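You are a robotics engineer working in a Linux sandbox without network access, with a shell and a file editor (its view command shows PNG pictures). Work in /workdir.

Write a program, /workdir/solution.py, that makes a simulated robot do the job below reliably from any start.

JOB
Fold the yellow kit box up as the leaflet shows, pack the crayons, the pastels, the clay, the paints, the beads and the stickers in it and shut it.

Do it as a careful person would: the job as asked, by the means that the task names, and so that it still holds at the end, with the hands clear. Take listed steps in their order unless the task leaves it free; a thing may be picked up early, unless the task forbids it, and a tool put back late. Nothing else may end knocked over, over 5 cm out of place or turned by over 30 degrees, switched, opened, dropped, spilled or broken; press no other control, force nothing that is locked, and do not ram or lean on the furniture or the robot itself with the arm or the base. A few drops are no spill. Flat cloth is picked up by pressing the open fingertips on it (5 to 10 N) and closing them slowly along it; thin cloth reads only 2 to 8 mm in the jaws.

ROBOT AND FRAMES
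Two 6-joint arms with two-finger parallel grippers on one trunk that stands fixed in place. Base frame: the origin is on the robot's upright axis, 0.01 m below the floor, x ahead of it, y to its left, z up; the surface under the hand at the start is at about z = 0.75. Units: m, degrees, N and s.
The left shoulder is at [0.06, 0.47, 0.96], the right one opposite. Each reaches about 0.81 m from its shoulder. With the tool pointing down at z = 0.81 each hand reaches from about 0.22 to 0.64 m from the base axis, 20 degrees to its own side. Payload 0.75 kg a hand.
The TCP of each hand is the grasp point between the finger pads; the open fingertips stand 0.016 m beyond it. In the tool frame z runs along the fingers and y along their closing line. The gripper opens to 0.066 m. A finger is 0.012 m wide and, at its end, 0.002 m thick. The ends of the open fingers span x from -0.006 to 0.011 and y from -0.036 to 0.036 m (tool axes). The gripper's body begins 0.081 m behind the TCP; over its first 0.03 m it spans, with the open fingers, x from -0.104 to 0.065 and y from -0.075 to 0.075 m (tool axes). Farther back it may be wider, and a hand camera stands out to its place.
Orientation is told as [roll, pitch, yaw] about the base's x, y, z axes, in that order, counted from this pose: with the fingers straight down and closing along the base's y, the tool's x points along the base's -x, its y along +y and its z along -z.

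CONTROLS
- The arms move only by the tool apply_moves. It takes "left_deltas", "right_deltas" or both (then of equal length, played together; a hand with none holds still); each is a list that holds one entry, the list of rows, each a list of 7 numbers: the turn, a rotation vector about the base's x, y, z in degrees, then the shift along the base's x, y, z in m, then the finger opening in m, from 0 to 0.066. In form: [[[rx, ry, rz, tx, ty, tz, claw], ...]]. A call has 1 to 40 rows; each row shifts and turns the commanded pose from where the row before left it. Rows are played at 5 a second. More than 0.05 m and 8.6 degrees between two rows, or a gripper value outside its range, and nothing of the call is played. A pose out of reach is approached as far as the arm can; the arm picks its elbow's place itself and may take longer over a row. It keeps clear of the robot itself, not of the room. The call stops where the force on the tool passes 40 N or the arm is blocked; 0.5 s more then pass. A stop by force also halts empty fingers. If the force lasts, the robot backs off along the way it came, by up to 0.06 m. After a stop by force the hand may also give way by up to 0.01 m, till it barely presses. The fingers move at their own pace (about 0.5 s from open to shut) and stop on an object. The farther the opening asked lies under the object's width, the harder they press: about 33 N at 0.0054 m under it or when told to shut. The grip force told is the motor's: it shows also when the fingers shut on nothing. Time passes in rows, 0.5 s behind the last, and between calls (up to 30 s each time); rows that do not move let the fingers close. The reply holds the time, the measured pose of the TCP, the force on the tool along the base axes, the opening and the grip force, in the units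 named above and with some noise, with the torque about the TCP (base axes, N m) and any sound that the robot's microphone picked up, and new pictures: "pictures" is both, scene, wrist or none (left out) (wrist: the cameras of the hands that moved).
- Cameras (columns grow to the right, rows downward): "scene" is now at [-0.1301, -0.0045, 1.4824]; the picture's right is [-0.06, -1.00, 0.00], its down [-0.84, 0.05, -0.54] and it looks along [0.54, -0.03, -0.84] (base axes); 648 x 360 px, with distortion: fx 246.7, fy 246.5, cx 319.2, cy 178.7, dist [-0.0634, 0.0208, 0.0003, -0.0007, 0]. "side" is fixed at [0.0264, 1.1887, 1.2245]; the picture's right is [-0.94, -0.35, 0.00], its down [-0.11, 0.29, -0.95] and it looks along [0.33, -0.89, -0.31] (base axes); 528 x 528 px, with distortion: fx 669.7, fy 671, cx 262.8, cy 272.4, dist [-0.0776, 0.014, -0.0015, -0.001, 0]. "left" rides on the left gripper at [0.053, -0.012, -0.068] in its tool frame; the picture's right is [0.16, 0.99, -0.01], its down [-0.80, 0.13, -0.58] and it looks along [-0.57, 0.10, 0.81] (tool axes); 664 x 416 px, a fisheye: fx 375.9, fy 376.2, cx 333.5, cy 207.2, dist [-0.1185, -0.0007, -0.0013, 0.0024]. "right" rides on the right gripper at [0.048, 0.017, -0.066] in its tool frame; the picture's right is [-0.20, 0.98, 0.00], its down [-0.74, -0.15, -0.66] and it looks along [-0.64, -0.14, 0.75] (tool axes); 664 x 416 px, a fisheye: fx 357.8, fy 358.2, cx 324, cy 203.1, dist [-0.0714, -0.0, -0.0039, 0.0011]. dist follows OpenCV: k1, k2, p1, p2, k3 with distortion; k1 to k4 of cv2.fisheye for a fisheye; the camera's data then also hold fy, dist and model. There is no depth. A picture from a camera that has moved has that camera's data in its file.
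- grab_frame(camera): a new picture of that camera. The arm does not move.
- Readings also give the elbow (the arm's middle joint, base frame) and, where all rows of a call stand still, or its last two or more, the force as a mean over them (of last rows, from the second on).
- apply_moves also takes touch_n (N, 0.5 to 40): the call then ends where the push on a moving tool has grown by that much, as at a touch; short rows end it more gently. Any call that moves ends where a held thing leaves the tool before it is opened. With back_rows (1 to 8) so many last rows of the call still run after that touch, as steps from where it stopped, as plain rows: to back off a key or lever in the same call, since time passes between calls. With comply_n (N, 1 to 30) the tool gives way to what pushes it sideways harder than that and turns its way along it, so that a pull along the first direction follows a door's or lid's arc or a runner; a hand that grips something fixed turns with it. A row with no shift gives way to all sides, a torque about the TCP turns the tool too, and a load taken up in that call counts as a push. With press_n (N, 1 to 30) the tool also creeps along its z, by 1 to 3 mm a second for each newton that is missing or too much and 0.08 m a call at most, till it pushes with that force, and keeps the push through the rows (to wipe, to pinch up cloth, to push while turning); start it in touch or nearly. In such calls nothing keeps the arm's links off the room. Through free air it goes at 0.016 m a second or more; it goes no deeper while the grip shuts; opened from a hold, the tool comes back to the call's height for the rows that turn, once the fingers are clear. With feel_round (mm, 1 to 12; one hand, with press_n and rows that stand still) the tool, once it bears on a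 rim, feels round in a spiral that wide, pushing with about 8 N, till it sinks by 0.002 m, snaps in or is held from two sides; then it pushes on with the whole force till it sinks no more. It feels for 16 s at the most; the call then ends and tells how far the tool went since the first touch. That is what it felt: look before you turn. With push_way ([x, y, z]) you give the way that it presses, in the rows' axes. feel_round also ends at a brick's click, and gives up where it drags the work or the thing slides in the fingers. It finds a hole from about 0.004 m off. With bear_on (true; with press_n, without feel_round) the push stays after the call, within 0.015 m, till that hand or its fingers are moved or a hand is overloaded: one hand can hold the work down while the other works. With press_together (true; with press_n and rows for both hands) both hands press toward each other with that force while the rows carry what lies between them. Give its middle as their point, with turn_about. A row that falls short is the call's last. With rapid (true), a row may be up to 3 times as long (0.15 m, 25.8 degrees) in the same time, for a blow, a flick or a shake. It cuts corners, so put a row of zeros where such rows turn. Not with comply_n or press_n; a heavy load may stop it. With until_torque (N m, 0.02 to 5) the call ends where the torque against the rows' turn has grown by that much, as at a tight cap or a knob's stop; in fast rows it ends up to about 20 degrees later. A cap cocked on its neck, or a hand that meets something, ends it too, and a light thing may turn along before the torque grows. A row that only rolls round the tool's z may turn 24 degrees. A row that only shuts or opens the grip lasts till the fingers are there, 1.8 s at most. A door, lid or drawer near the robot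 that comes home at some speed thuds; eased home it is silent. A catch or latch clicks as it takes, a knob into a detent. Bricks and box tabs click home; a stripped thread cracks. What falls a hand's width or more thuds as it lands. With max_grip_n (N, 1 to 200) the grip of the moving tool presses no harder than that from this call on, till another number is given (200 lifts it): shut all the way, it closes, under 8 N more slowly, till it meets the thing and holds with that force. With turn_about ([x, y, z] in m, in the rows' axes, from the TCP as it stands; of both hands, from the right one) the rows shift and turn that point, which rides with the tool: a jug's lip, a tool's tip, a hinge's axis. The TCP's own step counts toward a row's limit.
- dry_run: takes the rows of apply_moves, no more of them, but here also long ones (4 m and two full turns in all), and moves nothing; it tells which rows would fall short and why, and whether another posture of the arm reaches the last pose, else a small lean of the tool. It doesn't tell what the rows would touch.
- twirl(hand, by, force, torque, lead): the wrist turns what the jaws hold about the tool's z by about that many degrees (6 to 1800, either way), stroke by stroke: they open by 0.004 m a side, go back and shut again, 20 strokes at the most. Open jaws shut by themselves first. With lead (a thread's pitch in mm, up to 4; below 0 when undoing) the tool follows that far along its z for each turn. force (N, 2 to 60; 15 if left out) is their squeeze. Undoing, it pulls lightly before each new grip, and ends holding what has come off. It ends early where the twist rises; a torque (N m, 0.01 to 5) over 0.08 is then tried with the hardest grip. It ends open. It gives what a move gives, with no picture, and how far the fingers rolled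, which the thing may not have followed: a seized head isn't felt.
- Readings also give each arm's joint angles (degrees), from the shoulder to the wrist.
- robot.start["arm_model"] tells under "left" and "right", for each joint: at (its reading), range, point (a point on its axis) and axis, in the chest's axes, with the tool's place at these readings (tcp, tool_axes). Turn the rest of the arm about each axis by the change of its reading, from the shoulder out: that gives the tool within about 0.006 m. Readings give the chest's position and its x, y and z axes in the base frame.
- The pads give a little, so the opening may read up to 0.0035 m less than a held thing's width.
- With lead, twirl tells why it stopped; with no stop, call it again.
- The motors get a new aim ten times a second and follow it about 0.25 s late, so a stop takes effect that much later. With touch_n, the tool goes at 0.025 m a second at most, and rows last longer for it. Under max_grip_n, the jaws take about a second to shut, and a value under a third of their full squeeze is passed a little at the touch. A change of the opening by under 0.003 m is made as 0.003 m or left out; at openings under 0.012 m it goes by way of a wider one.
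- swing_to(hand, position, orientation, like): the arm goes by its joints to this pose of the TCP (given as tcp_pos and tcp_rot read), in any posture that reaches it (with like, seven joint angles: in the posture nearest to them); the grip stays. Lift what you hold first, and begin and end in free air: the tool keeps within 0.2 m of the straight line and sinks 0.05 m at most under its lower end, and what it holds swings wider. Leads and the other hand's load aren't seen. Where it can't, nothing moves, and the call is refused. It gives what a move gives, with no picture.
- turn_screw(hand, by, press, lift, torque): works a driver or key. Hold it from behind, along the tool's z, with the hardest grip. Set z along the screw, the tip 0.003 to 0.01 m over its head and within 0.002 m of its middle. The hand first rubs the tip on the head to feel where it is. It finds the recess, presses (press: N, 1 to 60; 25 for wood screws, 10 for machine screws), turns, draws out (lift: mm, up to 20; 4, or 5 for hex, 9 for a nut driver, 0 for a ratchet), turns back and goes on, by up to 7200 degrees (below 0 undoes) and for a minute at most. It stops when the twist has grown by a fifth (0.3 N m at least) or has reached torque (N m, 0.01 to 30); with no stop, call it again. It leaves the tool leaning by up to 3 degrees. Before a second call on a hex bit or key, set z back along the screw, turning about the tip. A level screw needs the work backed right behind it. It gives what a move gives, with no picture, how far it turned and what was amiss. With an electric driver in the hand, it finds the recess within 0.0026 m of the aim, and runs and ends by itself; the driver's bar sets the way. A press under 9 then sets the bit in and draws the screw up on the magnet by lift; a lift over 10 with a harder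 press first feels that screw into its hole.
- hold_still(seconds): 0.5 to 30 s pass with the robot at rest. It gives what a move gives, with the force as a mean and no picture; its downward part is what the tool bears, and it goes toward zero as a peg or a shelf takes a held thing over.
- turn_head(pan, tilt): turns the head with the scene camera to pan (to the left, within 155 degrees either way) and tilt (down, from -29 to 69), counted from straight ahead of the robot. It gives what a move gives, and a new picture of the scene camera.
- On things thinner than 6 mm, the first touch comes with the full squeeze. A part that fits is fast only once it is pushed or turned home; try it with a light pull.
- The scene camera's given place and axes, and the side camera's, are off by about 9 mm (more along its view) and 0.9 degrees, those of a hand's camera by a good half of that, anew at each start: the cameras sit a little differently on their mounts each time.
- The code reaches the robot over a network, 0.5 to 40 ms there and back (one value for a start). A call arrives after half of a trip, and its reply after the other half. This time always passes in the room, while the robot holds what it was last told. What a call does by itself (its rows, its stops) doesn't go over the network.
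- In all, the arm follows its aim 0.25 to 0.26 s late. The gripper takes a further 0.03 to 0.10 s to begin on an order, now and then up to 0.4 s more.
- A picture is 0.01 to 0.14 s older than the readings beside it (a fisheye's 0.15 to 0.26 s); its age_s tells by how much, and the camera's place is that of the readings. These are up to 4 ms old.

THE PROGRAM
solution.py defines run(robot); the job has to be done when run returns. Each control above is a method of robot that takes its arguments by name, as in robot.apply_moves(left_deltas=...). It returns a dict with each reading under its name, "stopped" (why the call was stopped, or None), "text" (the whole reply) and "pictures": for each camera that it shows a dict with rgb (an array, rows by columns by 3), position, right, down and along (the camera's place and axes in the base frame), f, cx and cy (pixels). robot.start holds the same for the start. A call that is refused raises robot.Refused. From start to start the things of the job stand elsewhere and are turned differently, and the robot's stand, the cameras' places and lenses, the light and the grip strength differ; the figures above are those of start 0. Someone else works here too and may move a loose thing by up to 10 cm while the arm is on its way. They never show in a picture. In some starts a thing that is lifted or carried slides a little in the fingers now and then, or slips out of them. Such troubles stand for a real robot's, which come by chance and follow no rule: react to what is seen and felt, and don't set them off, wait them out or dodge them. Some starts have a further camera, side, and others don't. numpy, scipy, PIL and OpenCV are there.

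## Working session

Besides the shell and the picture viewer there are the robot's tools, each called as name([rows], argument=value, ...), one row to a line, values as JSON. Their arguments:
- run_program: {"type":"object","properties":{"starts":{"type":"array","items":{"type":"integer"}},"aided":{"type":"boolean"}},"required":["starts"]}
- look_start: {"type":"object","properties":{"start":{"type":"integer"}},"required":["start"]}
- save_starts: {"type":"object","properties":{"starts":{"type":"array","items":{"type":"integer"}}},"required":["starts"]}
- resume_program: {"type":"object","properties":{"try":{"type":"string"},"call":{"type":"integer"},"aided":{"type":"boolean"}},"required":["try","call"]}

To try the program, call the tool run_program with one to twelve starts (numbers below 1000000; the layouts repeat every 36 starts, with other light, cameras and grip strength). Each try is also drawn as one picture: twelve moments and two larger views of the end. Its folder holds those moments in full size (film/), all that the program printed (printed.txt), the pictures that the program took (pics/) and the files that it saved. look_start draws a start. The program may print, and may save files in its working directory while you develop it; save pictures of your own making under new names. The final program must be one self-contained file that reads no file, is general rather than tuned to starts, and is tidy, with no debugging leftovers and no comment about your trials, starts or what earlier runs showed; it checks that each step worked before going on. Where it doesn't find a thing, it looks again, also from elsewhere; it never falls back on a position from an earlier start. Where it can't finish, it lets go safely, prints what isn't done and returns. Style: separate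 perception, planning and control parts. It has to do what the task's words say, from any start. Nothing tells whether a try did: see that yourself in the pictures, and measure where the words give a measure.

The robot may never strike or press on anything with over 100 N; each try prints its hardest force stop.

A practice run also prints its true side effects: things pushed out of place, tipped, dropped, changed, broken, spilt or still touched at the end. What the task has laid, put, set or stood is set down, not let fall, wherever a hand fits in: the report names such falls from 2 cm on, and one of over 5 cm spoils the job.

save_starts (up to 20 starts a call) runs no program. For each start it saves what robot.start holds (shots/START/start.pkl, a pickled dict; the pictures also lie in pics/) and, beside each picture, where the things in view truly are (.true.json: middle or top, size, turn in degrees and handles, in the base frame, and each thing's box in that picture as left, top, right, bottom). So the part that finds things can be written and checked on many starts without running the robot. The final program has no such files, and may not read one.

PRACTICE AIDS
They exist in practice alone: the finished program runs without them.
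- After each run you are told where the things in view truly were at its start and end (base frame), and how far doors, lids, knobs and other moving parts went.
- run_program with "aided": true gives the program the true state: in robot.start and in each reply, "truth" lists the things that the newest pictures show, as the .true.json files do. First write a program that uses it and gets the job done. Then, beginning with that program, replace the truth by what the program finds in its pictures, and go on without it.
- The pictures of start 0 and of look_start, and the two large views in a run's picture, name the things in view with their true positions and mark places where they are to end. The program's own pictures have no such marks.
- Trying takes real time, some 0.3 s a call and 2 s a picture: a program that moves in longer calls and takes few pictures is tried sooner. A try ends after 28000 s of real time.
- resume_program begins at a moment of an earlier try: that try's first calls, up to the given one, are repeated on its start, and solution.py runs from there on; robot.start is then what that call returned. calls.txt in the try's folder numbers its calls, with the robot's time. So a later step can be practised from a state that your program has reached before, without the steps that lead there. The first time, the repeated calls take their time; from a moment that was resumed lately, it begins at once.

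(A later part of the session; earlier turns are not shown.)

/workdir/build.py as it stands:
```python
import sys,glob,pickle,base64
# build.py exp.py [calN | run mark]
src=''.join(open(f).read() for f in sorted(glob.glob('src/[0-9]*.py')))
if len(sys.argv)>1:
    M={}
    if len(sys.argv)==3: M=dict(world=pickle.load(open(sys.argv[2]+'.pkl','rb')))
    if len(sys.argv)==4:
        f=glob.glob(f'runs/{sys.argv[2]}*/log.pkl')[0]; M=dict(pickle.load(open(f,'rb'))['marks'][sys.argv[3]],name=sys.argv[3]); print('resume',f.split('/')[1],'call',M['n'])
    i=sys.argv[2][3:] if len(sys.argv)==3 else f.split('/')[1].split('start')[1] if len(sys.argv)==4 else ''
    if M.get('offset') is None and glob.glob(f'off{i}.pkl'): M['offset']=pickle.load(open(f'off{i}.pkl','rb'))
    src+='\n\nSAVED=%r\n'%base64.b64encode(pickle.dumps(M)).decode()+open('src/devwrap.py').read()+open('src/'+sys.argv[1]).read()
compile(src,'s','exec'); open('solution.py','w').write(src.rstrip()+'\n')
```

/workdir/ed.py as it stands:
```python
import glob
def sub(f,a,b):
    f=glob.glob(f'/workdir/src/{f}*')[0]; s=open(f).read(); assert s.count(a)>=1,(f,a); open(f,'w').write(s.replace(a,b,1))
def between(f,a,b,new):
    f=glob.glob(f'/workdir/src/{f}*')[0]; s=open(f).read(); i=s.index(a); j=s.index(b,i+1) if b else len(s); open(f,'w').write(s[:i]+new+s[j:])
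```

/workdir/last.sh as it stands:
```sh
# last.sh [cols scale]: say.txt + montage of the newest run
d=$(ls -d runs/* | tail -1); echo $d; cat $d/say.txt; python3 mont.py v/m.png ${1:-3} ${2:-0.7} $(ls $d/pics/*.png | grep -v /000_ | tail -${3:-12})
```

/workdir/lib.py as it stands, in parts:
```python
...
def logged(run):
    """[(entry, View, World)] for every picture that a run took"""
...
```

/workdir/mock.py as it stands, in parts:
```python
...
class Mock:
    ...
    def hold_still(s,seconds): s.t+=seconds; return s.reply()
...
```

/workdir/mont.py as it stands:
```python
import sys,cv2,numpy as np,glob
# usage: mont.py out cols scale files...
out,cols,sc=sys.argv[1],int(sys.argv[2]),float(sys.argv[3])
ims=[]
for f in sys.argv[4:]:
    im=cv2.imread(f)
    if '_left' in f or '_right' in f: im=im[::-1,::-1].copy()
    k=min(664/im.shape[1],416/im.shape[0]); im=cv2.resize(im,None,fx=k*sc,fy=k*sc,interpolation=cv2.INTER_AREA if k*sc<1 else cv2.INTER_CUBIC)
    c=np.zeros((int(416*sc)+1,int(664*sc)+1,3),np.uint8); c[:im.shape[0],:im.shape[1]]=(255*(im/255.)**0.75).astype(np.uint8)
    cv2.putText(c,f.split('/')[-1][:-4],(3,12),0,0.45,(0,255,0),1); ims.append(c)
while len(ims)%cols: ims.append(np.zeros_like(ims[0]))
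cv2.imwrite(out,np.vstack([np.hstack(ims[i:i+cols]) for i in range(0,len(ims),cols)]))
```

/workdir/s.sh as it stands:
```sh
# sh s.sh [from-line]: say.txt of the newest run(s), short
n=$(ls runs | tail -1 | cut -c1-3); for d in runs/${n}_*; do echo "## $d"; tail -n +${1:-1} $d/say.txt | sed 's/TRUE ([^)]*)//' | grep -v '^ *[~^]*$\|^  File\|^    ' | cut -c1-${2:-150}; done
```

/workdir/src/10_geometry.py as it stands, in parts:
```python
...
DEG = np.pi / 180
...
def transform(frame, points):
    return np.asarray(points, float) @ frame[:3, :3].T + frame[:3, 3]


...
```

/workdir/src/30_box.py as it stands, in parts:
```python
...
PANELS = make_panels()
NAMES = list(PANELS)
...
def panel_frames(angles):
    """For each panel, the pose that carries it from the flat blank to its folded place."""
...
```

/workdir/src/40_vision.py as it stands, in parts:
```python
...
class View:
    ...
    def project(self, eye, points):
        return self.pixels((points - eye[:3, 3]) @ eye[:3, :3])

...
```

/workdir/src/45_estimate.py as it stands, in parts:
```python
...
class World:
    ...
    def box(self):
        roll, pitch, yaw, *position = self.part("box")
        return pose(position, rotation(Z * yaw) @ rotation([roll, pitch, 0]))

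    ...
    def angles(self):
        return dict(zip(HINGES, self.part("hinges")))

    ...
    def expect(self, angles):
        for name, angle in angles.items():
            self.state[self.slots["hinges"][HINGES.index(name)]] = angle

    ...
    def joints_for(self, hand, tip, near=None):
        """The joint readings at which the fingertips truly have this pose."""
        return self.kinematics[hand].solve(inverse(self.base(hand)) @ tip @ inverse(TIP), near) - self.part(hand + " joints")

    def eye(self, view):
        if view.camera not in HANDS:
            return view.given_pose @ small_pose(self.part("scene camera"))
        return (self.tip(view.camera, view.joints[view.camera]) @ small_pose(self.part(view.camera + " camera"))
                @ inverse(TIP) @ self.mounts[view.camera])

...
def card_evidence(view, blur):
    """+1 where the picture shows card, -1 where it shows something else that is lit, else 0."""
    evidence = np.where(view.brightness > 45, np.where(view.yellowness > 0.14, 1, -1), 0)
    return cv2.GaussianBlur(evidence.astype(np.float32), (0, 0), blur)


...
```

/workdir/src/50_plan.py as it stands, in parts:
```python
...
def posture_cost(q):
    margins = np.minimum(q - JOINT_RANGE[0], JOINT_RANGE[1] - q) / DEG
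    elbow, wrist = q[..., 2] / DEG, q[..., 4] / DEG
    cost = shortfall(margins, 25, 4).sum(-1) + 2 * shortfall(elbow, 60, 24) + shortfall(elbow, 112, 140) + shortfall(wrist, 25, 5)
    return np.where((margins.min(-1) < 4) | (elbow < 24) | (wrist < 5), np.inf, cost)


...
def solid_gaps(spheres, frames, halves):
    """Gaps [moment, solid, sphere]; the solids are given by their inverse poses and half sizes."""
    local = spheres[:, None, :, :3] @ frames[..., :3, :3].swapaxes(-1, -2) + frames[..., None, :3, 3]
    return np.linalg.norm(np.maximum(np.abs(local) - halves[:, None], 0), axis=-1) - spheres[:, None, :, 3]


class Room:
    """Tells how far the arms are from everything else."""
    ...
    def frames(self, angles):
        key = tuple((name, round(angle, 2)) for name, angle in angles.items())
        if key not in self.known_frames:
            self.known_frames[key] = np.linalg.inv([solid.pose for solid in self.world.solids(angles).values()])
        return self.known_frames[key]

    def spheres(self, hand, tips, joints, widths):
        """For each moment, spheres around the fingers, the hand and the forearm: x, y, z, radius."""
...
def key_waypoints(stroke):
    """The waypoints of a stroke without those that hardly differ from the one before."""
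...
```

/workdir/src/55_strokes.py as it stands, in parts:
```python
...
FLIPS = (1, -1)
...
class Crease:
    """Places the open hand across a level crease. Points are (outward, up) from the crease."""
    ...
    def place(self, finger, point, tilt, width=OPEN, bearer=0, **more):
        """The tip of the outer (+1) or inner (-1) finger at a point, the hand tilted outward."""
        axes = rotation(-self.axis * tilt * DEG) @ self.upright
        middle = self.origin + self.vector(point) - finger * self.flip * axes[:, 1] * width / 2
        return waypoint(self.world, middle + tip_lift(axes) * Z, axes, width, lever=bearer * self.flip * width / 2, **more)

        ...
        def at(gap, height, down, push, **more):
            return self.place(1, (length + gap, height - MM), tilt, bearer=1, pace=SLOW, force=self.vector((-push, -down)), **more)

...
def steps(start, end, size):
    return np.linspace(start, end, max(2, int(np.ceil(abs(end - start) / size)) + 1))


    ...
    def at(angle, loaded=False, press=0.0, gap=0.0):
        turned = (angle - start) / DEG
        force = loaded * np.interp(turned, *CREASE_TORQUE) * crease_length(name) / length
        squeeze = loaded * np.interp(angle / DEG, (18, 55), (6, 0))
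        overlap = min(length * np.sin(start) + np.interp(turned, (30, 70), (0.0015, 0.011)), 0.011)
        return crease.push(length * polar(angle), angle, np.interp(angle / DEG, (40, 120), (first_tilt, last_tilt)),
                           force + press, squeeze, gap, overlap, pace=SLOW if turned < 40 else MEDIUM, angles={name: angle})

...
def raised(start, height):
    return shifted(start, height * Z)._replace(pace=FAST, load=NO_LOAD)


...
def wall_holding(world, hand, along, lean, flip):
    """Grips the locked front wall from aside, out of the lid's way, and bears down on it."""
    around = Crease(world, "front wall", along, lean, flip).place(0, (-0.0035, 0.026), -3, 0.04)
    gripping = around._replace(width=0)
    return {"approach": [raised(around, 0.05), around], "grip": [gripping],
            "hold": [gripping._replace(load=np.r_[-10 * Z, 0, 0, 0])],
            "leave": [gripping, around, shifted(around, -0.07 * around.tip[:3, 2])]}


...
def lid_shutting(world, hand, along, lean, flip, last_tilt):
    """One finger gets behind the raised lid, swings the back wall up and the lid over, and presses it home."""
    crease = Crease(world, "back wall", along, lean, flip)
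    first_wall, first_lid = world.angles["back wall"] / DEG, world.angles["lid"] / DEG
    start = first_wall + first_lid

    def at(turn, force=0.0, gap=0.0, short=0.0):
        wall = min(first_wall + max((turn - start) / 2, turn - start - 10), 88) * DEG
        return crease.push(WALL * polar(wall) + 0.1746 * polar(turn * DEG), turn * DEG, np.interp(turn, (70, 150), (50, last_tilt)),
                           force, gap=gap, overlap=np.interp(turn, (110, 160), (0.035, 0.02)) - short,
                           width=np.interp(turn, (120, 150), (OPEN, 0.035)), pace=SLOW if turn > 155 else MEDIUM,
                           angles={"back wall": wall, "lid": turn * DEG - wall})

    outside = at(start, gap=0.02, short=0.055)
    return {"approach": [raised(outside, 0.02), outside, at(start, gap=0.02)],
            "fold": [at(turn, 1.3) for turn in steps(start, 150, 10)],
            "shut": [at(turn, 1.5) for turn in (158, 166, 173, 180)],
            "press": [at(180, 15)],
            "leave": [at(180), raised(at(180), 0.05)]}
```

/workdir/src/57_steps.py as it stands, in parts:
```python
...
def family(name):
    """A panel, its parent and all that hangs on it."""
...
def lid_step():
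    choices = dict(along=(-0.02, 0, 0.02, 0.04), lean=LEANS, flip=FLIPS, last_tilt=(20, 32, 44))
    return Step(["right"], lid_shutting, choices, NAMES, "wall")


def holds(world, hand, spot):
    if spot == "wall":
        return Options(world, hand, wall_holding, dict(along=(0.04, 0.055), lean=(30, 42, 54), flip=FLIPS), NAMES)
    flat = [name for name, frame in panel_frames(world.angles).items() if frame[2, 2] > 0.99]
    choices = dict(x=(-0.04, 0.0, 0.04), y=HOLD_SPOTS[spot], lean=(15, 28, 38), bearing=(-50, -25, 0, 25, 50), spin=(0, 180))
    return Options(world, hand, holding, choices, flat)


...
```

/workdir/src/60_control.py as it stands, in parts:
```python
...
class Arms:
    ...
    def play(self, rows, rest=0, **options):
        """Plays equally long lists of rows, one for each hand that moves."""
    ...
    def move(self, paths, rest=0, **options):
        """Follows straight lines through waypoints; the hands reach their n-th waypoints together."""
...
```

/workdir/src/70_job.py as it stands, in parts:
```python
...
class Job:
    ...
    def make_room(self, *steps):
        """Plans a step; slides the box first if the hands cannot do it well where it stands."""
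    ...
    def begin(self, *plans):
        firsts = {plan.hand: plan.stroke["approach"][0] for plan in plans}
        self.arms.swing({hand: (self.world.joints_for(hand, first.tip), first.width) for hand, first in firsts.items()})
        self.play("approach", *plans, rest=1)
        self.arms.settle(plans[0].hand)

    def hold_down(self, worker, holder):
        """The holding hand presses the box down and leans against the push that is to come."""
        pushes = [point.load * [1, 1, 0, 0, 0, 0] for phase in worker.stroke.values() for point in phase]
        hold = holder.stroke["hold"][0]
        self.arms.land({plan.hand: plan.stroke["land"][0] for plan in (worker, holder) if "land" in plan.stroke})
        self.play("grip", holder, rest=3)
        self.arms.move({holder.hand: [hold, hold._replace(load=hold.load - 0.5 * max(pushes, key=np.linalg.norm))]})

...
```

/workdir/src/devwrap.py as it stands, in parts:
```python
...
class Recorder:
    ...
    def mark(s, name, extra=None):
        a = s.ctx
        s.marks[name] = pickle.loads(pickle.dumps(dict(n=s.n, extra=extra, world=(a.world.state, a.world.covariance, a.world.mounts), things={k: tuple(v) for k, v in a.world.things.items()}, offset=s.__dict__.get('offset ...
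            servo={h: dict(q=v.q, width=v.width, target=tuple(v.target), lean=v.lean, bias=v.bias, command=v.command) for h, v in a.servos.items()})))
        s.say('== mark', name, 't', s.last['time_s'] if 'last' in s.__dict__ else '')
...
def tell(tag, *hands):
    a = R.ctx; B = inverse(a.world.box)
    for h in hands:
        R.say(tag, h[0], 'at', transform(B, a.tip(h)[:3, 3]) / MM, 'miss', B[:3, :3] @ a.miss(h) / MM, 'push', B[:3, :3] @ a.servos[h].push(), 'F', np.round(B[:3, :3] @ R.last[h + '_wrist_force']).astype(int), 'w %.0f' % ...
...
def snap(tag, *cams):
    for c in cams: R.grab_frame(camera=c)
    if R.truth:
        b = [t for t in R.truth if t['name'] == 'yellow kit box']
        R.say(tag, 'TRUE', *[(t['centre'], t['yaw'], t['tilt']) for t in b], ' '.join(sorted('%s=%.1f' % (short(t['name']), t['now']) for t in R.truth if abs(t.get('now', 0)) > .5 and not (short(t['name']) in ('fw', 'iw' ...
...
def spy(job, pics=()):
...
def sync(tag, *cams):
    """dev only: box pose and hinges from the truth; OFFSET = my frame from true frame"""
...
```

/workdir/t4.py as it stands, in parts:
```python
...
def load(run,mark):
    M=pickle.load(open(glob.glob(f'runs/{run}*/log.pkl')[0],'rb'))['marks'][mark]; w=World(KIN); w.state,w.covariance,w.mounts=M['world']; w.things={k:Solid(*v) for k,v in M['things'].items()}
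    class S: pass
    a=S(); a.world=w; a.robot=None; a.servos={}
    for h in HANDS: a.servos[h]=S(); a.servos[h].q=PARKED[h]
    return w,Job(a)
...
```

View /workdir/runs/045_start9/film.png

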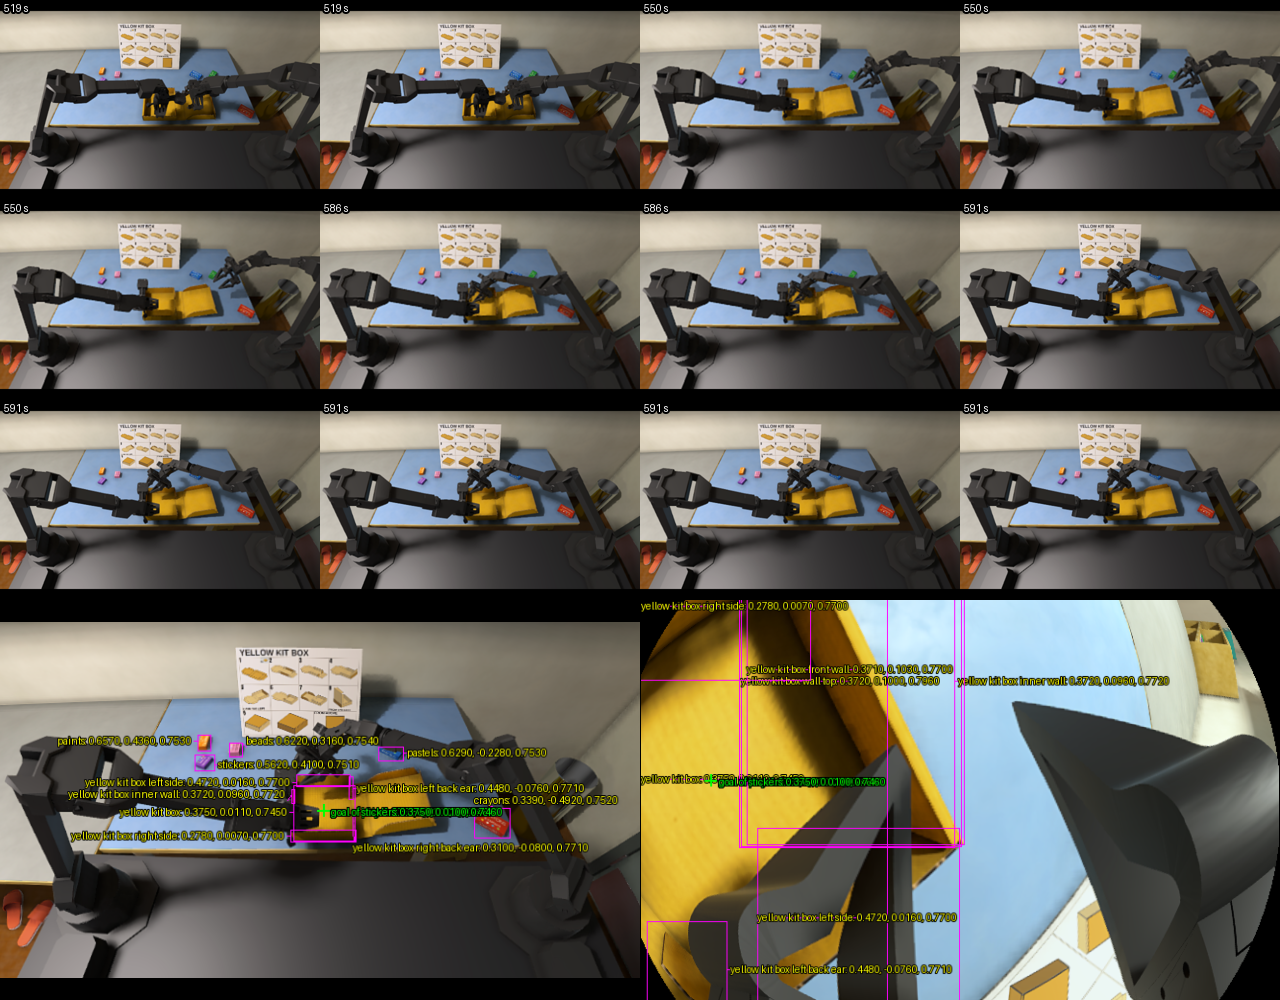

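```bash
cd /workdir && ls runs/045_start9/pics | tail -18 | tr '\n' ' '; python3 - <<'E'
import pickle
L=pickle.load(open('runs/045_start9/log.pkl','rb'))['log']
for e in L:
    if e.get('truth') and e['n']<302 and e['pictures']: print(e['n'],[(t['name'][15:],t['now']) for t in e['truth'] if 'now' in t])
E
python3 mont.py v/m.png 2 0.7 $(ls runs/045_start9/pics/*.png | tail -16 | head -4)
```

```text
360_right.json 360_right.png 363_right.json 363_right.png 365_right.json 365_right.png 367_right.json 367_right.png 369_right.json 369_right.png 371_right.json 371_right.png 376_left.json 376_left.png 377_right.json 377_right.png 378_scene.json 378_scene.png 275 [('right side', 88.8), ('right back ear', 89.4), ('back wall', -0.0), ('right front ear', 89.6), ('right lid wing', 94.8), ('lid', -0.0), ('left back ear', 84.9), ('wall top', 79.2)]
283 [('left lid wing', 96.7), ('right front ear', 90.0), ('wall top', 78.7), ('inner wall', 101.7), ('front wall', 90.5), ('lid', 6.0), ('right side', 88.8), ('lid flap', 101.9)]
288 [('right front ear', 89.6), ('wall top', 77.9), ('inner wall', 101.0), ('front wall', 89.6), ('left lid wing', 97.5), ('right side', 88.8), ('lid flap', 101.9), ('lid', -1.6)]
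289 [('right front ear', 89.6), ('wall top', 77.9), ('inner wall', 101.0), ('front wall', 89.6), ('left lid wing', 97.5), ('right side', 88.8), ('lid flap', 101.9), ('lid', -1.6)]
299 [('right front ear', 90.0), ('wall top', 77.0), ('inner wall', 103.4), ('front wall', 90.5), ('right side', 88.8), ('left front ear', 90.0), ('lid flap', 101.9), ('left lid wing', 97.5)]
301 [('right front ear', 90.0), ('wall top', 77.0), ('inner wall', 103.4), ('front wall', 90.5), ('right side', 88.8), ('right back ear', 89.3), ('left side', 88.8), ('left back ear', 84.9)]
```

View /workdir/v/m.png

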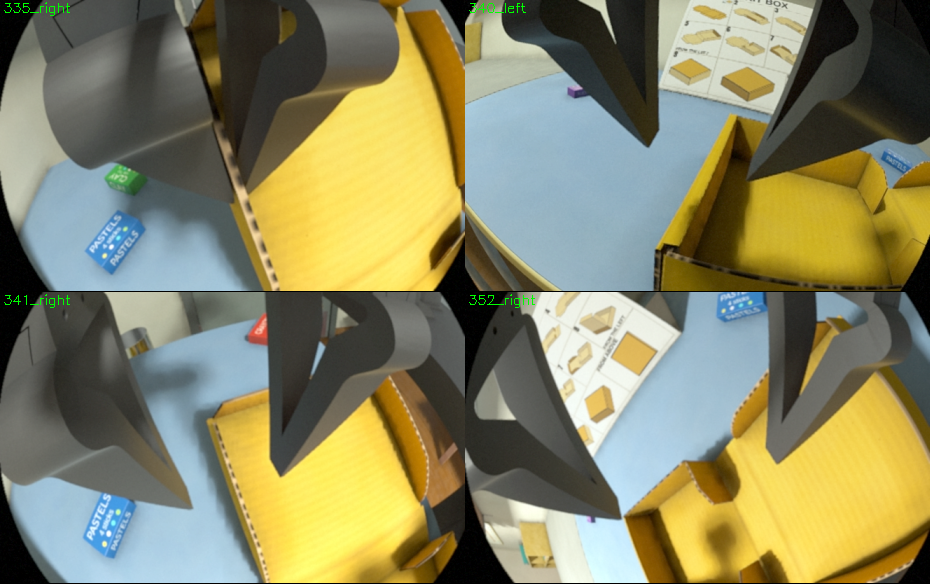

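```bash
cd /workdir && cat > t9.py <<'E'
from lib import *
DENSE={n:np.concatenate([np.linspace(a,b,max(2,int(np.linalg.norm(b-a)/0.02)),endpoint=False) for a,b in zip(p.outline,np.roll(p.outline,-1,0))]) for n,p in PANELS.items()}
def sil(v,eye,box,ang):
    m=np.zeros(v.brightness.shape,np.uint8); F=panel_frames(ang)
    for n in PANELS:
        cv2.fillPoly(m,[np.round(16*v.project(eye,transform(box@F[n],DENSE[n]))).astype(np.int32)],1,shift=4)
    return m
if __name__=='__main__':
  L=logged('045'); ims=[]
  for e,v,w in [L[i] for i in (0,1,2,3,-1)]:
    E=card_evidence(v,1); eye=w.eye(v)
    sc=[(E*sil(v,eye,w.box,{**w.angles,'back wall':a*DEG})).sum() for a in range(0,70,2)]
    a=2*int(np.argmax(sc)); print(e['n'],v.camera,a,w.angles['back wall']/DEG)
    m=sil(v,eye,w.box,{**w.angles,'back wall':a*DEG}); im=v.rgb.astype(np.uint8).copy(); im[cv2.Canny(m*255,50,100)>0]=(255,0,0); ims.append(cv2.resize(im,(498,312)))
  cv2.imwrite('v/m.png',np.vstack([np.hstack(ims[1:3]),np.hstack(ims[3:5])])[...,::-1])
E
python3 t9.py
```

```text
283 right 54 -0.0
288 left 18 32.0
289 right 24 32.0
299 right 18 32.0
324 scene 16 32.0
```

View /workdir/v/m.png

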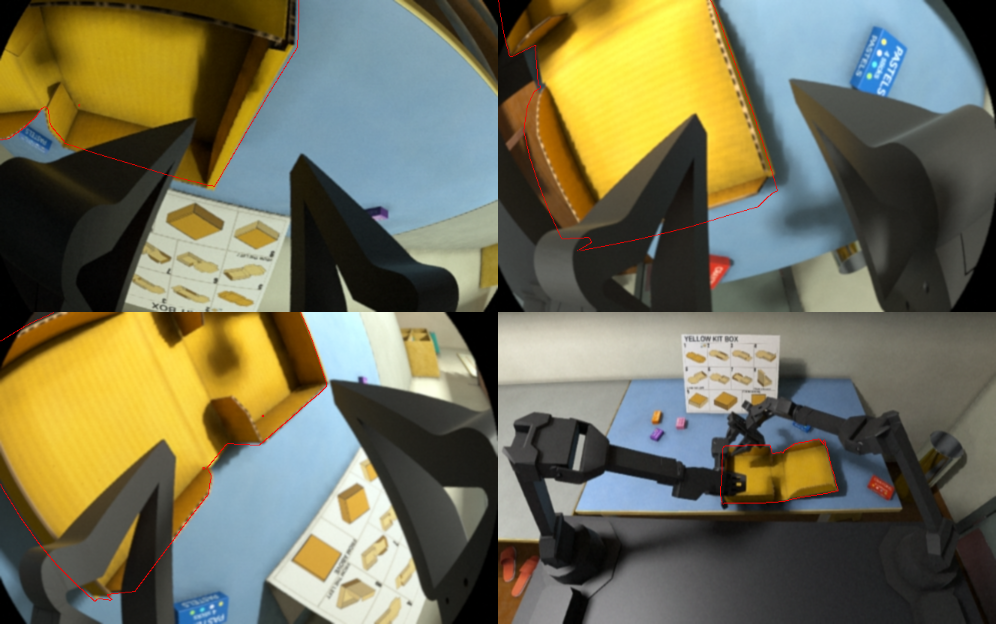

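```bash
cd /workdir && cat > src/e13.py <<'E'
def experiment(a, w):
    j = spy(Job(a), ('fold',))
    w.expect({'back wall': 17.5 * DEG})
    W, H = j.make_room(lid_step()); j.begin(W, H); j.hold_down(W, H); snap('', 'right')
    F = W.stroke['fold']
    for k in range(0, len(F), 3): a.move({'right': F[k:k + 3]}); tell('f', 'right'); snap('', 'right')
    R.mark('l2'); j.play('leave', H); snap('', 'left')
    for p in W.stroke['shut'] + W.stroke['press']: a.move({'right': [p]}, rest=2); tell('s', 'right'); snap('', 'left')
    R.mark('l3'); R.hold_still(seconds=6); j.play('leave', W); R.hold_still(seconds=3); sync('end', 'left', 'right', 'scene')
E
python3 build.py e13.py 045_start9 l1 && python3 mock.py 9 && cat /tmp/mock/say.txt | grep plan
```

```text
resume 045_start9 call 289
ok time 43 calls 22 pics 15
[289] plan r 0.37 [-0.02, -10, -1, 44] l 0.39 [0.055, 30, 1]
```

resume_program(try="045_start9", call=289, aided=true)

```text
start 9: the program ran to its end; ended at 577 s after 26 calls; force stops 1, the hardest at 40 N; side effects: kit box lid is still touched; picture: runs/046_start9/film.png
truly, at the start (base frame, m): yellow kit box middle [0.421, 0.06, 0.745], turned -173.0 degrees; crayons middle [0.346, -0.393, 0.752], turned -129.0 degrees; yellow kit box inside top [0.421, 0.058, 0.746], turned -173.0 degrees; pastels middle [0.629, -0.228, 0.753], turned -126.0 degrees; clay middle [0.633, -0.349, 0.754], turned -35.0 degrees; paints middle [0.657, 0.436, 0.753], turned -178.0 degrees; beads middle [0.622, 0.316, 0.754], turned -177.0 degrees; stickers middle [0.562, 0.41, 0.751], turned 159.0 degrees; yellow kit box right front ear middle [0.286, 0.161, 0.745], turned to -0.0 degrees (shut 90.0, open 0.0); yellow kit box front wall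 middle [0.407, 0.176, 0.745], turned to -0.0 degrees (shut 90.0, open 0.0); yellow kit box wall top middle [0.403, 0.204, 0.745], turned to -0.0 degrees (shut 90.0, open 0.0); yellow kit box right side middle [0.3, 0.045, 0.745], turned to 0.0 degrees (shut 90.0, open 0.0); yellow kit box inner wall middle [0.4, 0.232, 0.745], turned to 0.0 degrees (shut 90.0, open 0.0); yellow kit box left front ear middle [0.527, 0.191, 0.745], turned to -0.0 degrees (shut 90.0, open 0.0); yellow kit box right back ear middle [0.315, -0.071, 0.745], turned to 0.0 degrees (shut 90.0, open 0.0); yellow kit box left side middle [0.542, 0.075, 0.745], turned to 0.0 degrees (shut 90.0, open 0.0)
truly, at the end (base frame, m): yellow kit box middle [0.372, 0.087, 0.745], turned -137.0 degrees; crayons middle [0.339, -0.492, 0.752], turned -128.0 degrees; yellow kit box inside top [0.373, 0.086, 0.746], turned -137.0 degrees; pastels middle [0.629, -0.228, 0.753], turned -126.0 degrees; clay middle [0.633, -0.349, 0.754], turned -35.0 degrees; paints middle [0.657, 0.436, 0.753], turned -178.0 degrees; beads middle [0.622, 0.316, 0.754], turned -177.0 degrees; stickers middle [0.562, 0.41, 0.751], turned 159.0 degrees; yellow kit box lid middle [0.392, 0.066, 0.856], turned to 44.8 degrees (shut 90.0, open 0.0); yellow kit box left lid wing middle [0.447, 0.138, 0.844], turned to 97.5 degrees (shut 90.0, open 0.0); yellow kit box right front ear middle [0.262, 0.106, 0.771], turned to 90.0 degrees (shut 90.0, open 0.0); yellow kit box lid flap middle [0.339, 0.123, 0.903], turned to 84.6 degrees (shut 90.0, open 0.0); yellow kit box wall top middle [0.312, 0.153, 0.796], turned to 77.2 degrees (shut 90.0, open 0.0); yellow kit box right lid wing middle [0.307, 0.006, 0.847], turned to 54.2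 degrees (shut 90.0, open 0.0); yellow kit box inner wall middle [0.314, 0.15, 0.772], turned to 101.8 degrees (shut 90.0, open 0.0); yellow kit box front wall middle [0.31, 0.155, 0.77], turned to 89.6 degrees (shut 90.0, open 0.0)
truly, parts that move: yellow kit box right front ear turns from 90 (shut) to 0 (open) degrees: -0 at the start, -0 to 90 on the way, 90 at the end; yellow kit box front wall turns from 90 (shut) to 0 (open) degrees: -0 at the start, -0 to 90.5 on the way, 89.6 at the end; yellow kit box wall top turns from 90 (shut) to 0 (open) degrees: -0 at the start, -0 to 79.2 on the way, 77.2 at the end; yellow kit box right side turns from 90 (shut) to 0 (open) degrees: 0 at the start, 0 to 88.8 on the way, 88.8 at the end; yellow kit box inner wall turns from 90 (shut) to 0 (open) degrees: 0 at the start, 0 to 102.8 on the way, 101.8 at the end; yellow kit box left front ear turns from 90 (shut) to 0 (open) degrees: -0 at the start, -0 to 90 on the way, 90 at the end; yellow kit box right back ear turns from 90 (shut) to 0 (open) degrees: 0 at the start, 0 to 89.4 on the way, 89.4 at the end; yellow kit box left side turns from 90 (shut) to 0 (open) degrees: 0 at the start, 0 to 0 on the way, 0 at the end
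```

```bash
cd /workdir && sh s.sh 1 170; sh last.sh 4 0.5 16 >/dev/null
```

```text
## runs/046_start9
[289] plan r 0.37 [-0.02, -10, -1, 44] l 0.39 [0.055, 30, 1]
[296]   l=-1.6 lf=101.9
[297] f r at [-20.  228.3 129.7] miss [-0.  -1.7  0.6] push [ 0.1 -0.3  0.3] F [-1  0 -6] w 66
[298]   l=2.4 lf=101.9 llw=97.5
[299] f r at [-18.2 160.  193. ] miss [ 1.8 -1.7 -0.1] push [-0.3 -0.9  0.9] F [-2  0 -6] w 66
[300]   l=8.8 lf=101.9 llw=97.5
[301] f r at [-18.2  67.6 217.3] miss [ 1.8 -2.4  1.3] push [ 0.1 -0.5 -0.8] F [9 6 0] w 66
[302]   l=9.4 lf=101.9 llw=97.5
[303] f r at [-20.   -3.4 197.3] miss [ 0.  -1.3 -1.1] push [ 0.1 -0.8 -0.4] F [7 7 1] w 66
[304]   l=30.3 lf=101.9 llw=97.5
[305] f r at [-47.4 -40.4 182.6] miss [-27.4   9.4  41.3] push [ -2.   -8.5 -20.9] F [11 21 25] w 34
[306]   l=37.3 lf=101.9 llw=97.5
[306] == mark l2 t 567.3
[308]   l=41.9 lf=82.4 llw=97.5 rlw=64.6
[309] s r at [-30.1 -60.1 136.6] miss [-10.1   1.5  13.3] push [-0.2 -2.6 -8.6] F [ 2  7 11] w 35
[310]   l=42.4 lf=84.6 llw=97.5 rlw=63.2
[311] s r at [-33.3 -69.2 127.6] miss [-13.3  -0.2  24.5] push [ -0.5  -3.3 -13.6] F [ 1  6 19] w 34
[312]   l=43.1 lf=84.6 llw=97.5 rlw=59.6
[313] s r at [-40.5 -72.6 122.4] miss [-20.5   0.   37.9] push [ -0.8  -4.6 -19.6] F [ 2  9 25] w 34
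[314]   l=43.9 lf=84.6 llw=97.5 rlw=56.5
[315]    ! ['stops so far: 1, the hardest at 40 N', 'stopped in row 5 (right hand): the force on the tool passed its limit at 40 N (the readings are from after the stop);
[315] ost recent call last):
<run_path>.Failure: stopped in row 5 (right hand): the force on the tool passed its limit at 40 N (the readings are from after the stop); the commanded pose is now the me
```

View /workdir/v/m.png

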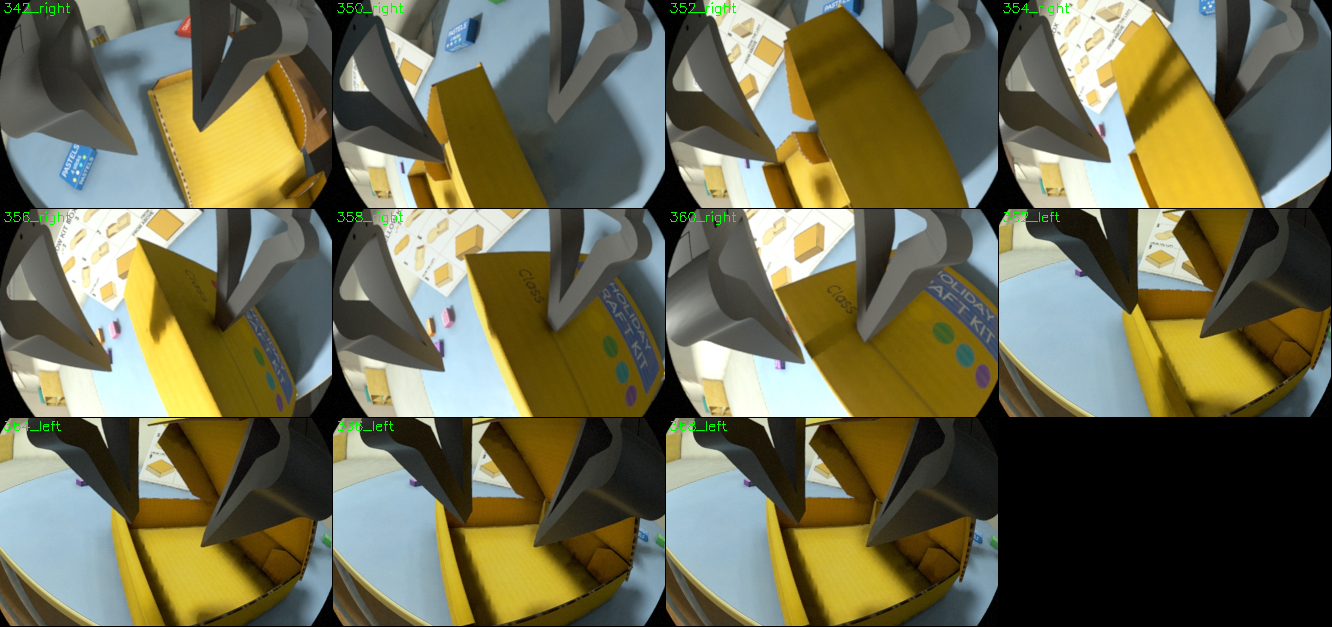

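```bash
cd /workdir && python3 - <<'E'
from ed import *
sub('55','''    around = Crease(world, "front wall", along, lean, flip).place(0, (-0.0035, 0.026), -3, 0.04)
''','''    half_shut = {"back wall": np.pi / 2, "lid": 38 * DEG}
    around = Crease(world, "front wall", along, lean, flip).place(0, (-0.0035, 0.03), -3, 0.034, angles=half_shut)
''')
sub('55','''steps(start, 150, 10)],
            "shut": [at(turn, 1.5) for turn in (158, 166, 173, 180)],''','''steps(start, 122, 10)],
            "shut": [at(turn, 1.5) for turn in (131, 140, 149, 158, 166, 173, 180)],''')
sub('57','''dict(along=(0.04, 0.055), lean=(30, 42, 54), flip=FLIPS), NAMES)''','''dict(along=(0.03, 0.04, 0.05), lean=(30, 38, 46), flip=FLIPS),
                       family("front wall") + ["right front ear"])''')
E
sed -i 's/^    for p in W.stroke\[.shut.\] + W.stroke\[.press.\]:/    a.move({"right": W.stroke["shut"][:2]})\n    for p in W.stroke["shut"][2:] + W.stroke["press"]:/; s/^    for k in range(0, len(F), 3).*/    j.play("fold", W)/' src/e13.py; python3 build.py e13.py 045_start9 l1 && python3 mock.py 9 && cat /tmp/mock/say.txt | grep plan
```

```text
resume 045_start9 call 289
ERROR n.py", line 1767, in run
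    try: experiment(a, a.world)
         ~~~~~~~~~~^^^^^^^^^^^^
  File "solution.py", line 1812, in experiment
    W, H = j.make_room(lid_step()); j.begin(W, H); j.hold_down(W, H); snap('', 'right')
           ~~~~~~~~~~~^^^^^^^^^^^^
  File "solution.py", line 1605, in make_room
    raise Failure("there is no room for both hands")
Failure: there is no room for both hands

 time 0 calls 0 pics 0
```

```bash
cd /workdir && cat t4.py | head -12; cat > t10.py <<'E'
from t4 import *
w=load('045_start9','l1'); w.expect({'back wall':17.5*DEG})
r=Room(w)
for al in (.03,.04,.05):
  for ln in (30,38,46):
    for fl in FLIPS:
      s=wall_holding(w,'left',al,ln,fl); P=key_waypoints(s); T=np.array([p.tip for p in P]); q=w.joints_for('left',T); sp=r.spheres('left',T,q,[p.width for p in P])
      g=solid_gaps(sp,np.array([r.frames(p.angles) for p in P]),r.halves).min((0,2))
      print(al,ln,fl,'%.1f'%posture_cost(q).max(),{n:round(x*1e3) for n,x in zip(r.names,g) if x<.012 and 'wall' not in n and 'ear' not in n})
E
python3 t10.py
```

```text
from lib import *
def load(run,mark):
    M=pickle.load(open(glob.glob(f'runs/{run}*/log.pkl')[0],'rb'))['marks'][mark]; w=World(KIN); w.state,w.covariance,w.mounts=M['world']; w.things={k:Solid(*v) for k,v in M['things'].items()}
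    class S: pass
    a=S(); a.world=w; a.robot=None; a.servos={}
    for h in HANDS: a.servos[h]=S(); a.servos[h].q=PARKED[h]
    return w,Job(a)
if __name__=='__main__':
    w,j=load('028_start2','s1'); name='right side'
    for hand in HANDS:
        ch=dict(along=(-.07,-.04,-.01,.01,.04,.07),lean=LEANS,flip=FLIPS,first_tilt=(11,),last_tilt=(-20,0,20))
        W=j.plans(hand,partial(flap_folding,w,name,148*DEG,7),ch,family(name))Traceback (most recent call last):
  File "/workdir/t10.py", line 2, in <module>
    w=load('045_start9','l1'); w.expect({'back wall':17.5*DEG})
                               ^^^^^^^^
AttributeError: 'tuple' object has no attribute 'expect'
```

```bash
cd /workdir && sed -i "s/^w=load('045_start9','l1')/w,_=load('045_start9','l1')/" t10.py && python3 t10.py
```

```text
0.03 30 1 0.0 {'lid': -9, 'lid flap': -16, 'right lid wing': -18}
0.03 30 -1 0.0 {'lid': -6, 'lid flap': -15, 'right lid wing': -19, 'base plate': -7}
0.03 38 1 0.0 {'lid': 0, 'lid flap': -12, 'right lid wing': -13}
0.03 38 -1 0.0 {'lid': 2, 'lid flap': -11, 'right side': 10, 'right lid wing': -11, 'base plate': -17}
0.03 46 1 0.0 {'lid': 5, 'lid flap': -8, 'right side': 10, 'right lid wing': -19, 'base plate': -3}
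0.03 46 -1 0.0 {'lid': 7, 'lid flap': -8, 'right side': 2, 'right lid wing': -18, 'base plate': -22}
0.04 30 1 0.0 {'lid': -3, 'lid flap': -16, 'right lid wing': -13}
0.04 30 -1 0.0 {'lid': -2, 'lid flap': -15, 'right lid wing': -10, 'base plate': -16}
0.04 38 1 0.0 {'lid': 0, 'lid flap': -12, 'right lid wing': -19}
0.04 38 -1 0.0 {'lid': 2, 'lid flap': -11, 'right side': 5, 'right lid wing': -19, 'base plate': -27}
0.04 46 1 0.0 {'lid': 6, 'lid flap': -5, 'right side': 5, 'right lid wing': -11, 'base plate': -3}
0.04 46 -1 0.0 {'lid': 8, 'lid flap': -3, 'right side': -2, 'right lid wing': -8, 'base plate': -29}
0.05 30 1 0.0 {'lid': -3, 'lid flap': -16, 'right lid wing': -16}
0.05 30 -1 0.0 {'lid': -2, 'lid flap': -15, 'right side': 7, 'right lid wing': -19, 'base plate': -21}
0.05 38 1 0.0 {'lid': 1, 'lid flap': -8, 'right side': 9, 'right lid wing': -12}
0.05 38 -1 0.0 {'lid': 3, 'lid flap': -6, 'right side': 1, 'right lid wing': -10, 'base plate': -29}
0.05 46 1 0.0 {'lid': 10, 'lid flap': 3, 'right side': 3, 'right lid wing': -1, 'base plate': -3}
0.05 46 -1 0.0 {'lid flap': 5, 'right side': -4, 'right lid wing': 2, 'base plate': -29}
```

```bash
cd /workdir && sed -i 's/"lid": 38 \* DEG}/"lid": 24 * DEG}/' src/55_strokes.py && python3 t10.py | grep -v ' -1 '
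```

```text
0.03 30 1 0.0 {'lid flap': -5, 'right lid wing': -7}
0.03 38 1 0.0 {'lid flap': 3, 'right lid wing': -2}
0.03 46 1 0.0 {'lid flap': 9, 'right side': 10, 'right lid wing': -1, 'base plate': -3}
0.04 30 1 0.0 {'lid flap': -2, 'right lid wing': -3}
0.04 38 1 0.0 {'lid flap': 3, 'right lid wing': -5}
0.04 46 1 0.0 {'lid flap': 11, 'right side': 5, 'right lid wing': 1, 'base plate': -3}
0.05 30 1 0.0 {'lid flap': -2, 'right lid wing': -7}
0.05 38 1 0.0 {'lid flap': 4, 'right side': 9, 'right lid wing': -2}
0.05 46 1 0.0 {'right side': 3, 'right lid wing': 7, 'base plate': -3}
```

```bash
cd /workdir && python3 - <<'E'
from ed import *
between('55','def wall_holding','def lid_lifting','''def wall_holding(world, hand, along, lean, flip):
    """Grips the locked front wall from aside and bears down on it; gets away under the half shut lid."""
    crease, half_shut = Crease(world, "front wall", along, lean, flip), {"back wall": np.pi / 2, "lid": 24 * DEG}
    around, above, away = (crease.place(0, point, tilt, 0.036, angles=half_shut)
                           for point, tilt in (((-0.0035, 0.03), 0), ((-0.0035, 0.064), 16), ((0.06, 0.08), 16)))
    gripping = around._replace(width=0)
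    return {"approach": [raised(above, 0.02), around], "grip": [gripping],
            "hold": [gripping._replace(load=np.r_[-10 * Z, 0, 0, 0])],
            "leave": [gripping, around, above, away]}


''')
E
python3 t10.py | grep -v ' -1 '
```

```text
0.03 30 1 0.5 {}
0.03 38 1 0.5 {}
0.03 46 1 0.8 {'right side': 12}
0.04 30 1 0.6 {}
0.04 38 1 0.6 {}
0.04 46 1 0.8 {'right side': 7}
0.05 30 1 0.6 {}
0.05 38 1 0.6 {'right side': 10}
0.05 46 1 0.9 {'right side': 4}
```

```bash
cd /workdir && sed -i 's/"lid": 24 \* DEG}/"lid": 30 * DEG}/; s/steps(start, 122, 10)/steps(start, 119, 10)/; s/(131, 140, 149, 158/(129, 139, 149, 158/' src/55_strokes.py && python3 t10.py | grep -v ' -1 ' && python3 build.py e13.py 045_start9 l1 && python3 mock.py 9 && cat /tmp/mock/say.txt | grep plan
```

```text
0.03 30 1 0.5 {'lid flap': 6, 'right lid wing': 3}
0.03 38 1 0.5 {'lid flap': 4, 'right lid wing': 1}
0.03 46 1 0.8 {'lid flap': 5, 'right side': 12, 'right lid wing': 2}
0.04 30 1 0.6 {'lid flap': 7, 'right lid wing': 4}
0.04 38 1 0.6 {'lid flap': 8, 'right lid wing': 5}
0.04 46 1 0.8 {'lid flap': 7, 'right side': 7, 'right lid wing': 4}
0.05 30 1 0.6 {'lid flap': 9, 'right lid wing': 4}
0.05 38 1 0.6 {'lid flap': 10, 'right side': 10, 'right lid wing': 7}
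0.05 46 1 0.9 {'right side': 4, 'right lid wing': 10}
resume 045_start9 call 289
ok time 44 calls 20 pics 12
[289] plan r 0.13 [-0.02, 0, -1, 44] l 2.38 [0.05, 38, 1]
```

```bash
cd /workdir && sed -i 's/"lid": 30 \* DEG}/"lid": 26 * DEG}/; s/steps(start, 119, 10)/steps(start, 115, 10)/; s/(129, 139, 149, 158/(126, 137, 148, 158/' src/55_strokes.py && python3 build.py e13.py 045_start9 l1 && python3 mock.py 9 && cat /tmp/mock/say.txt | grep plan
```

```text
resume 045_start9 call 289
ok time 43 calls 20 pics 12
[289] plan r 0.37 [-0.02, -10, -1, 44] l 1.30 [0.05, 30, 1]
```

resume_program(try="045_start9", call=289, aided=true)

```text
start 9: the program ran to its end; ended at 588 s after 28 calls; force stops 0; side effects: kit box flap is still touched; picture: runs/047_start9/film.png
truly, at the start (base frame, m): yellow kit box middle [0.421, 0.06, 0.745], turned -173.0 degrees; crayons middle [0.346, -0.393, 0.752], turned -129.0 degrees; yellow kit box inside top [0.421, 0.058, 0.746], turned -173.0 degrees; pastels middle [0.629, -0.228, 0.753], turned -126.0 degrees; clay middle [0.633, -0.349, 0.754], turned -35.0 degrees; paints middle [0.657, 0.436, 0.753], turned -178.0 degrees; beads middle [0.622, 0.316, 0.754], turned -177.0 degrees; stickers middle [0.562, 0.41, 0.751], turned 159.0 degrees; yellow kit box right front ear middle [0.286, 0.161, 0.745], turned to -0.0 degrees (shut 90.0, open 0.0); yellow kit box front wall middle [0.407, 0.176, 0.745], turned to -0.0 degrees (shut 90.0, open 0.0); yellow kit box wall top middle [0.403, 0.204, 0.745], turned to -0.0 degrees (shut 90.0, open 0.0); yellow kit box right side middle [0.3, 0.045, 0.745], turned to 0.0 degrees (shut 90.0, open 0.0); yellow kit box inner wall middle [0.4, 0.232,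 0.745], turned to 0.0 degrees (shut 90.0, open 0.0); yellow kit box left front ear middle [0.527, 0.191, 0.745], turned to -0.0 degrees (shut 90.0, open 0.0); yellow kit box right back ear middle [0.315, -0.071, 0.745], turned to 0.0 degrees (shut 90.0, open 0.0); yellow kit box left side middle [0.542, 0.075, 0.745], turned to 0.0 degrees (shut 90.0, open 0.0)
truly, at the end (base frame, m): yellow kit box middle [0.357, 0.272, 0.75], turned -171.0 degrees; crayons middle [0.339, -0.492, 0.752], turned -128.0 degrees; yellow kit box inside top [0.358, 0.27, 0.752], turned -171.0 degrees; pastels middle [0.629, -0.228, 0.753], turned -126.0 degrees; clay middle [0.633, -0.349, 0.754], turned -35.0 degrees; paints middle [0.657, 0.436, 0.753], turned -178.0 degrees; beads middle [0.622, 0.316, 0.754], turned -177.0 degrees; stickers middle [0.562, 0.41, 0.751], turned 159.0 degrees; yellow kit box lid middle [0.393, 0.058, 0.8], turned to 3.8 degrees (shut 90.0, open 0.0); yellow kit box right back ear middle [0.304, 0.171, 0.771], turned to 89.0 degrees (shut 90.0, open 0.0); yellow kit box lid flap middle [0.404, -0.007, 0.854], turned to 99.7 degrees (shut 90.0, open 0.0); yellow kit box left lid wing middle [0.48, 0.078, 0.819], turned to 97.5 degrees (shut 90.0, open 0.0); yellow kit box back wall middle [0.376, 0.158, 0.754], turned to 24.6 degrees (shut 90.0, open 0.0); yellow kit box right lid wing middle [0.303, 0.048, 0.819], turned to 94.7 degrees (shut 90.0, open 0.0); yellow kit box right side middle [0.262, 0.254, 0.775], turned to 88.8 degrees (shut 90.0, open 0.0); yellow kit box left back ear middle [0.441, 0.192, 0.771], turned to 84.6 degrees (shut 90.0, open 0.0)
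truly, parts that move: yellow kit box right front ear turns from 90 (shut) to 0 (open) degrees: -0 at the start, -0 to 89.7 on the way, 89.7 at the end; yellow kit box front wall turns from 90 (shut) to 0 (open) degrees: -0 at the start, -0 to 90.1 on the way, 90.1 at the end; yellow kit box wall top turns from 90 (shut) to 0 (open) degrees: -0 at the start, -0 to 77.9 on the way, 77.7 at the end; yellow kit box right side turns from 90 (shut) to 0 (open) degrees: 0 at the start, 0 to 88.8 on the way, 88.8 at the end; yellow kit box inner wall turns from 90 (shut) to 0 (open) degrees: 0 at the start, 0 to 102.7 on the way, 102.7 at the end; yellow kit box left front ear turns from 90 (shut) to 0 (open) degrees: -0 at the start, -0 to 89.6 on the way, 89.6 at the end; yellow kit box right back ear turns from 90 (shut) to 0 (open) degrees: 0 at the start, 0 to 89.2 on the way, 89 at the end; yellow kit box left side turns from 90 (shut) to 0 (open) degrees: 0 at the start, 0 to 0 on the way, 0 at the end
```

```bash
cd /workdir && sh s.sh 1 170; sh last.sh 4 0.45 12 >/dev/null
```

```text
## runs/047_start9
[289] plan r 0.37 [-0.02, -10, -1, 44] l 1.30 [0.05, 30, 1]
[294]   l=-1.8 lf=101.9
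[295] fold r at [-19.1  10.5 203.3] miss [ 0.9 -1.9 -1.3] push [ 0.5 -0.   0.2] F [7 8 1] w 66
[296] fold  l=23.4 lf=101.9 llw=97.5
[296] == mark l2 t 561.4
[298]   bw=34.3 l=6.1 lbe=85.1 lf=101.8 llw=97.5 rbe=89.2 rlw=94.7
[300] s r at [-17.8 -50.6 142.2] miss [ 2.2 -3.3 -4.1] push [0.1 0.2 0.2] F [7 8 2] w 37
[301]   bw=29.1 l=5.1 lbe=85.0 lf=102.9 llw=97.5 rbe=89.2 rlw=94.7
[302] s r at [-19.1 -63.7 119.1] miss [ 0.9 -2.2 -4.2] push [-0.2 -0.4 -0.2] F [6 7 2] w 34
[303]   bw=26.8 l=4.6 lbe=85.0 lf=103.6 llw=97.5 rbe=89.2 rlw=94.7
[304] s r at [-20.5 -70.9  99.5] miss [-0.5 -1.9 -3.6] push [ 0.  -0.1 -0.4] F [6 7 2] w 34
[305]   bw=26.3 l=4.6 lbe=85.0 lf=106.7 llw=97.5 rbe=89.2 rlw=94.7
[306] s r at [-22.1 -72.3  81.1] miss [-2.1  0.3 -3.5] push [-0.3 -1.  -0.8] F [2 3 3] w 34
[307]   bw=25.9 l=4.6 lbe=84.9 lf=107.4 llw=97.5 rbe=89.2 rlw=94.7
[308] s r at [-22.  -72.6  61.2] miss [-2.   1.3 -4.5] push [-0.6 -1.4 -0.7] F [5 6 4] w 34
[309]   bw=25.7 l=4.6 lbe=84.7 lf=107.2 llw=97.5 rbe=89.1 rlw=94.7
[310] s r at [-11.8 -61.8  30. ] miss [  8.2  12.1 -35.8] push [-0.1 -0.1  1.1] F [0 0 3] w 34
[311]   bw=25.6 l=4.6 lbe=84.6 lf=103.2 llw=97.5 rbe=89.0 rlw=94.7
[311] == mark l3 t 576.3
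[317] end  bw=24.6 l=3.8 lbe=84.6 lf=99.7 llw=97.5 rbe=89.0 rlw=94.7
```

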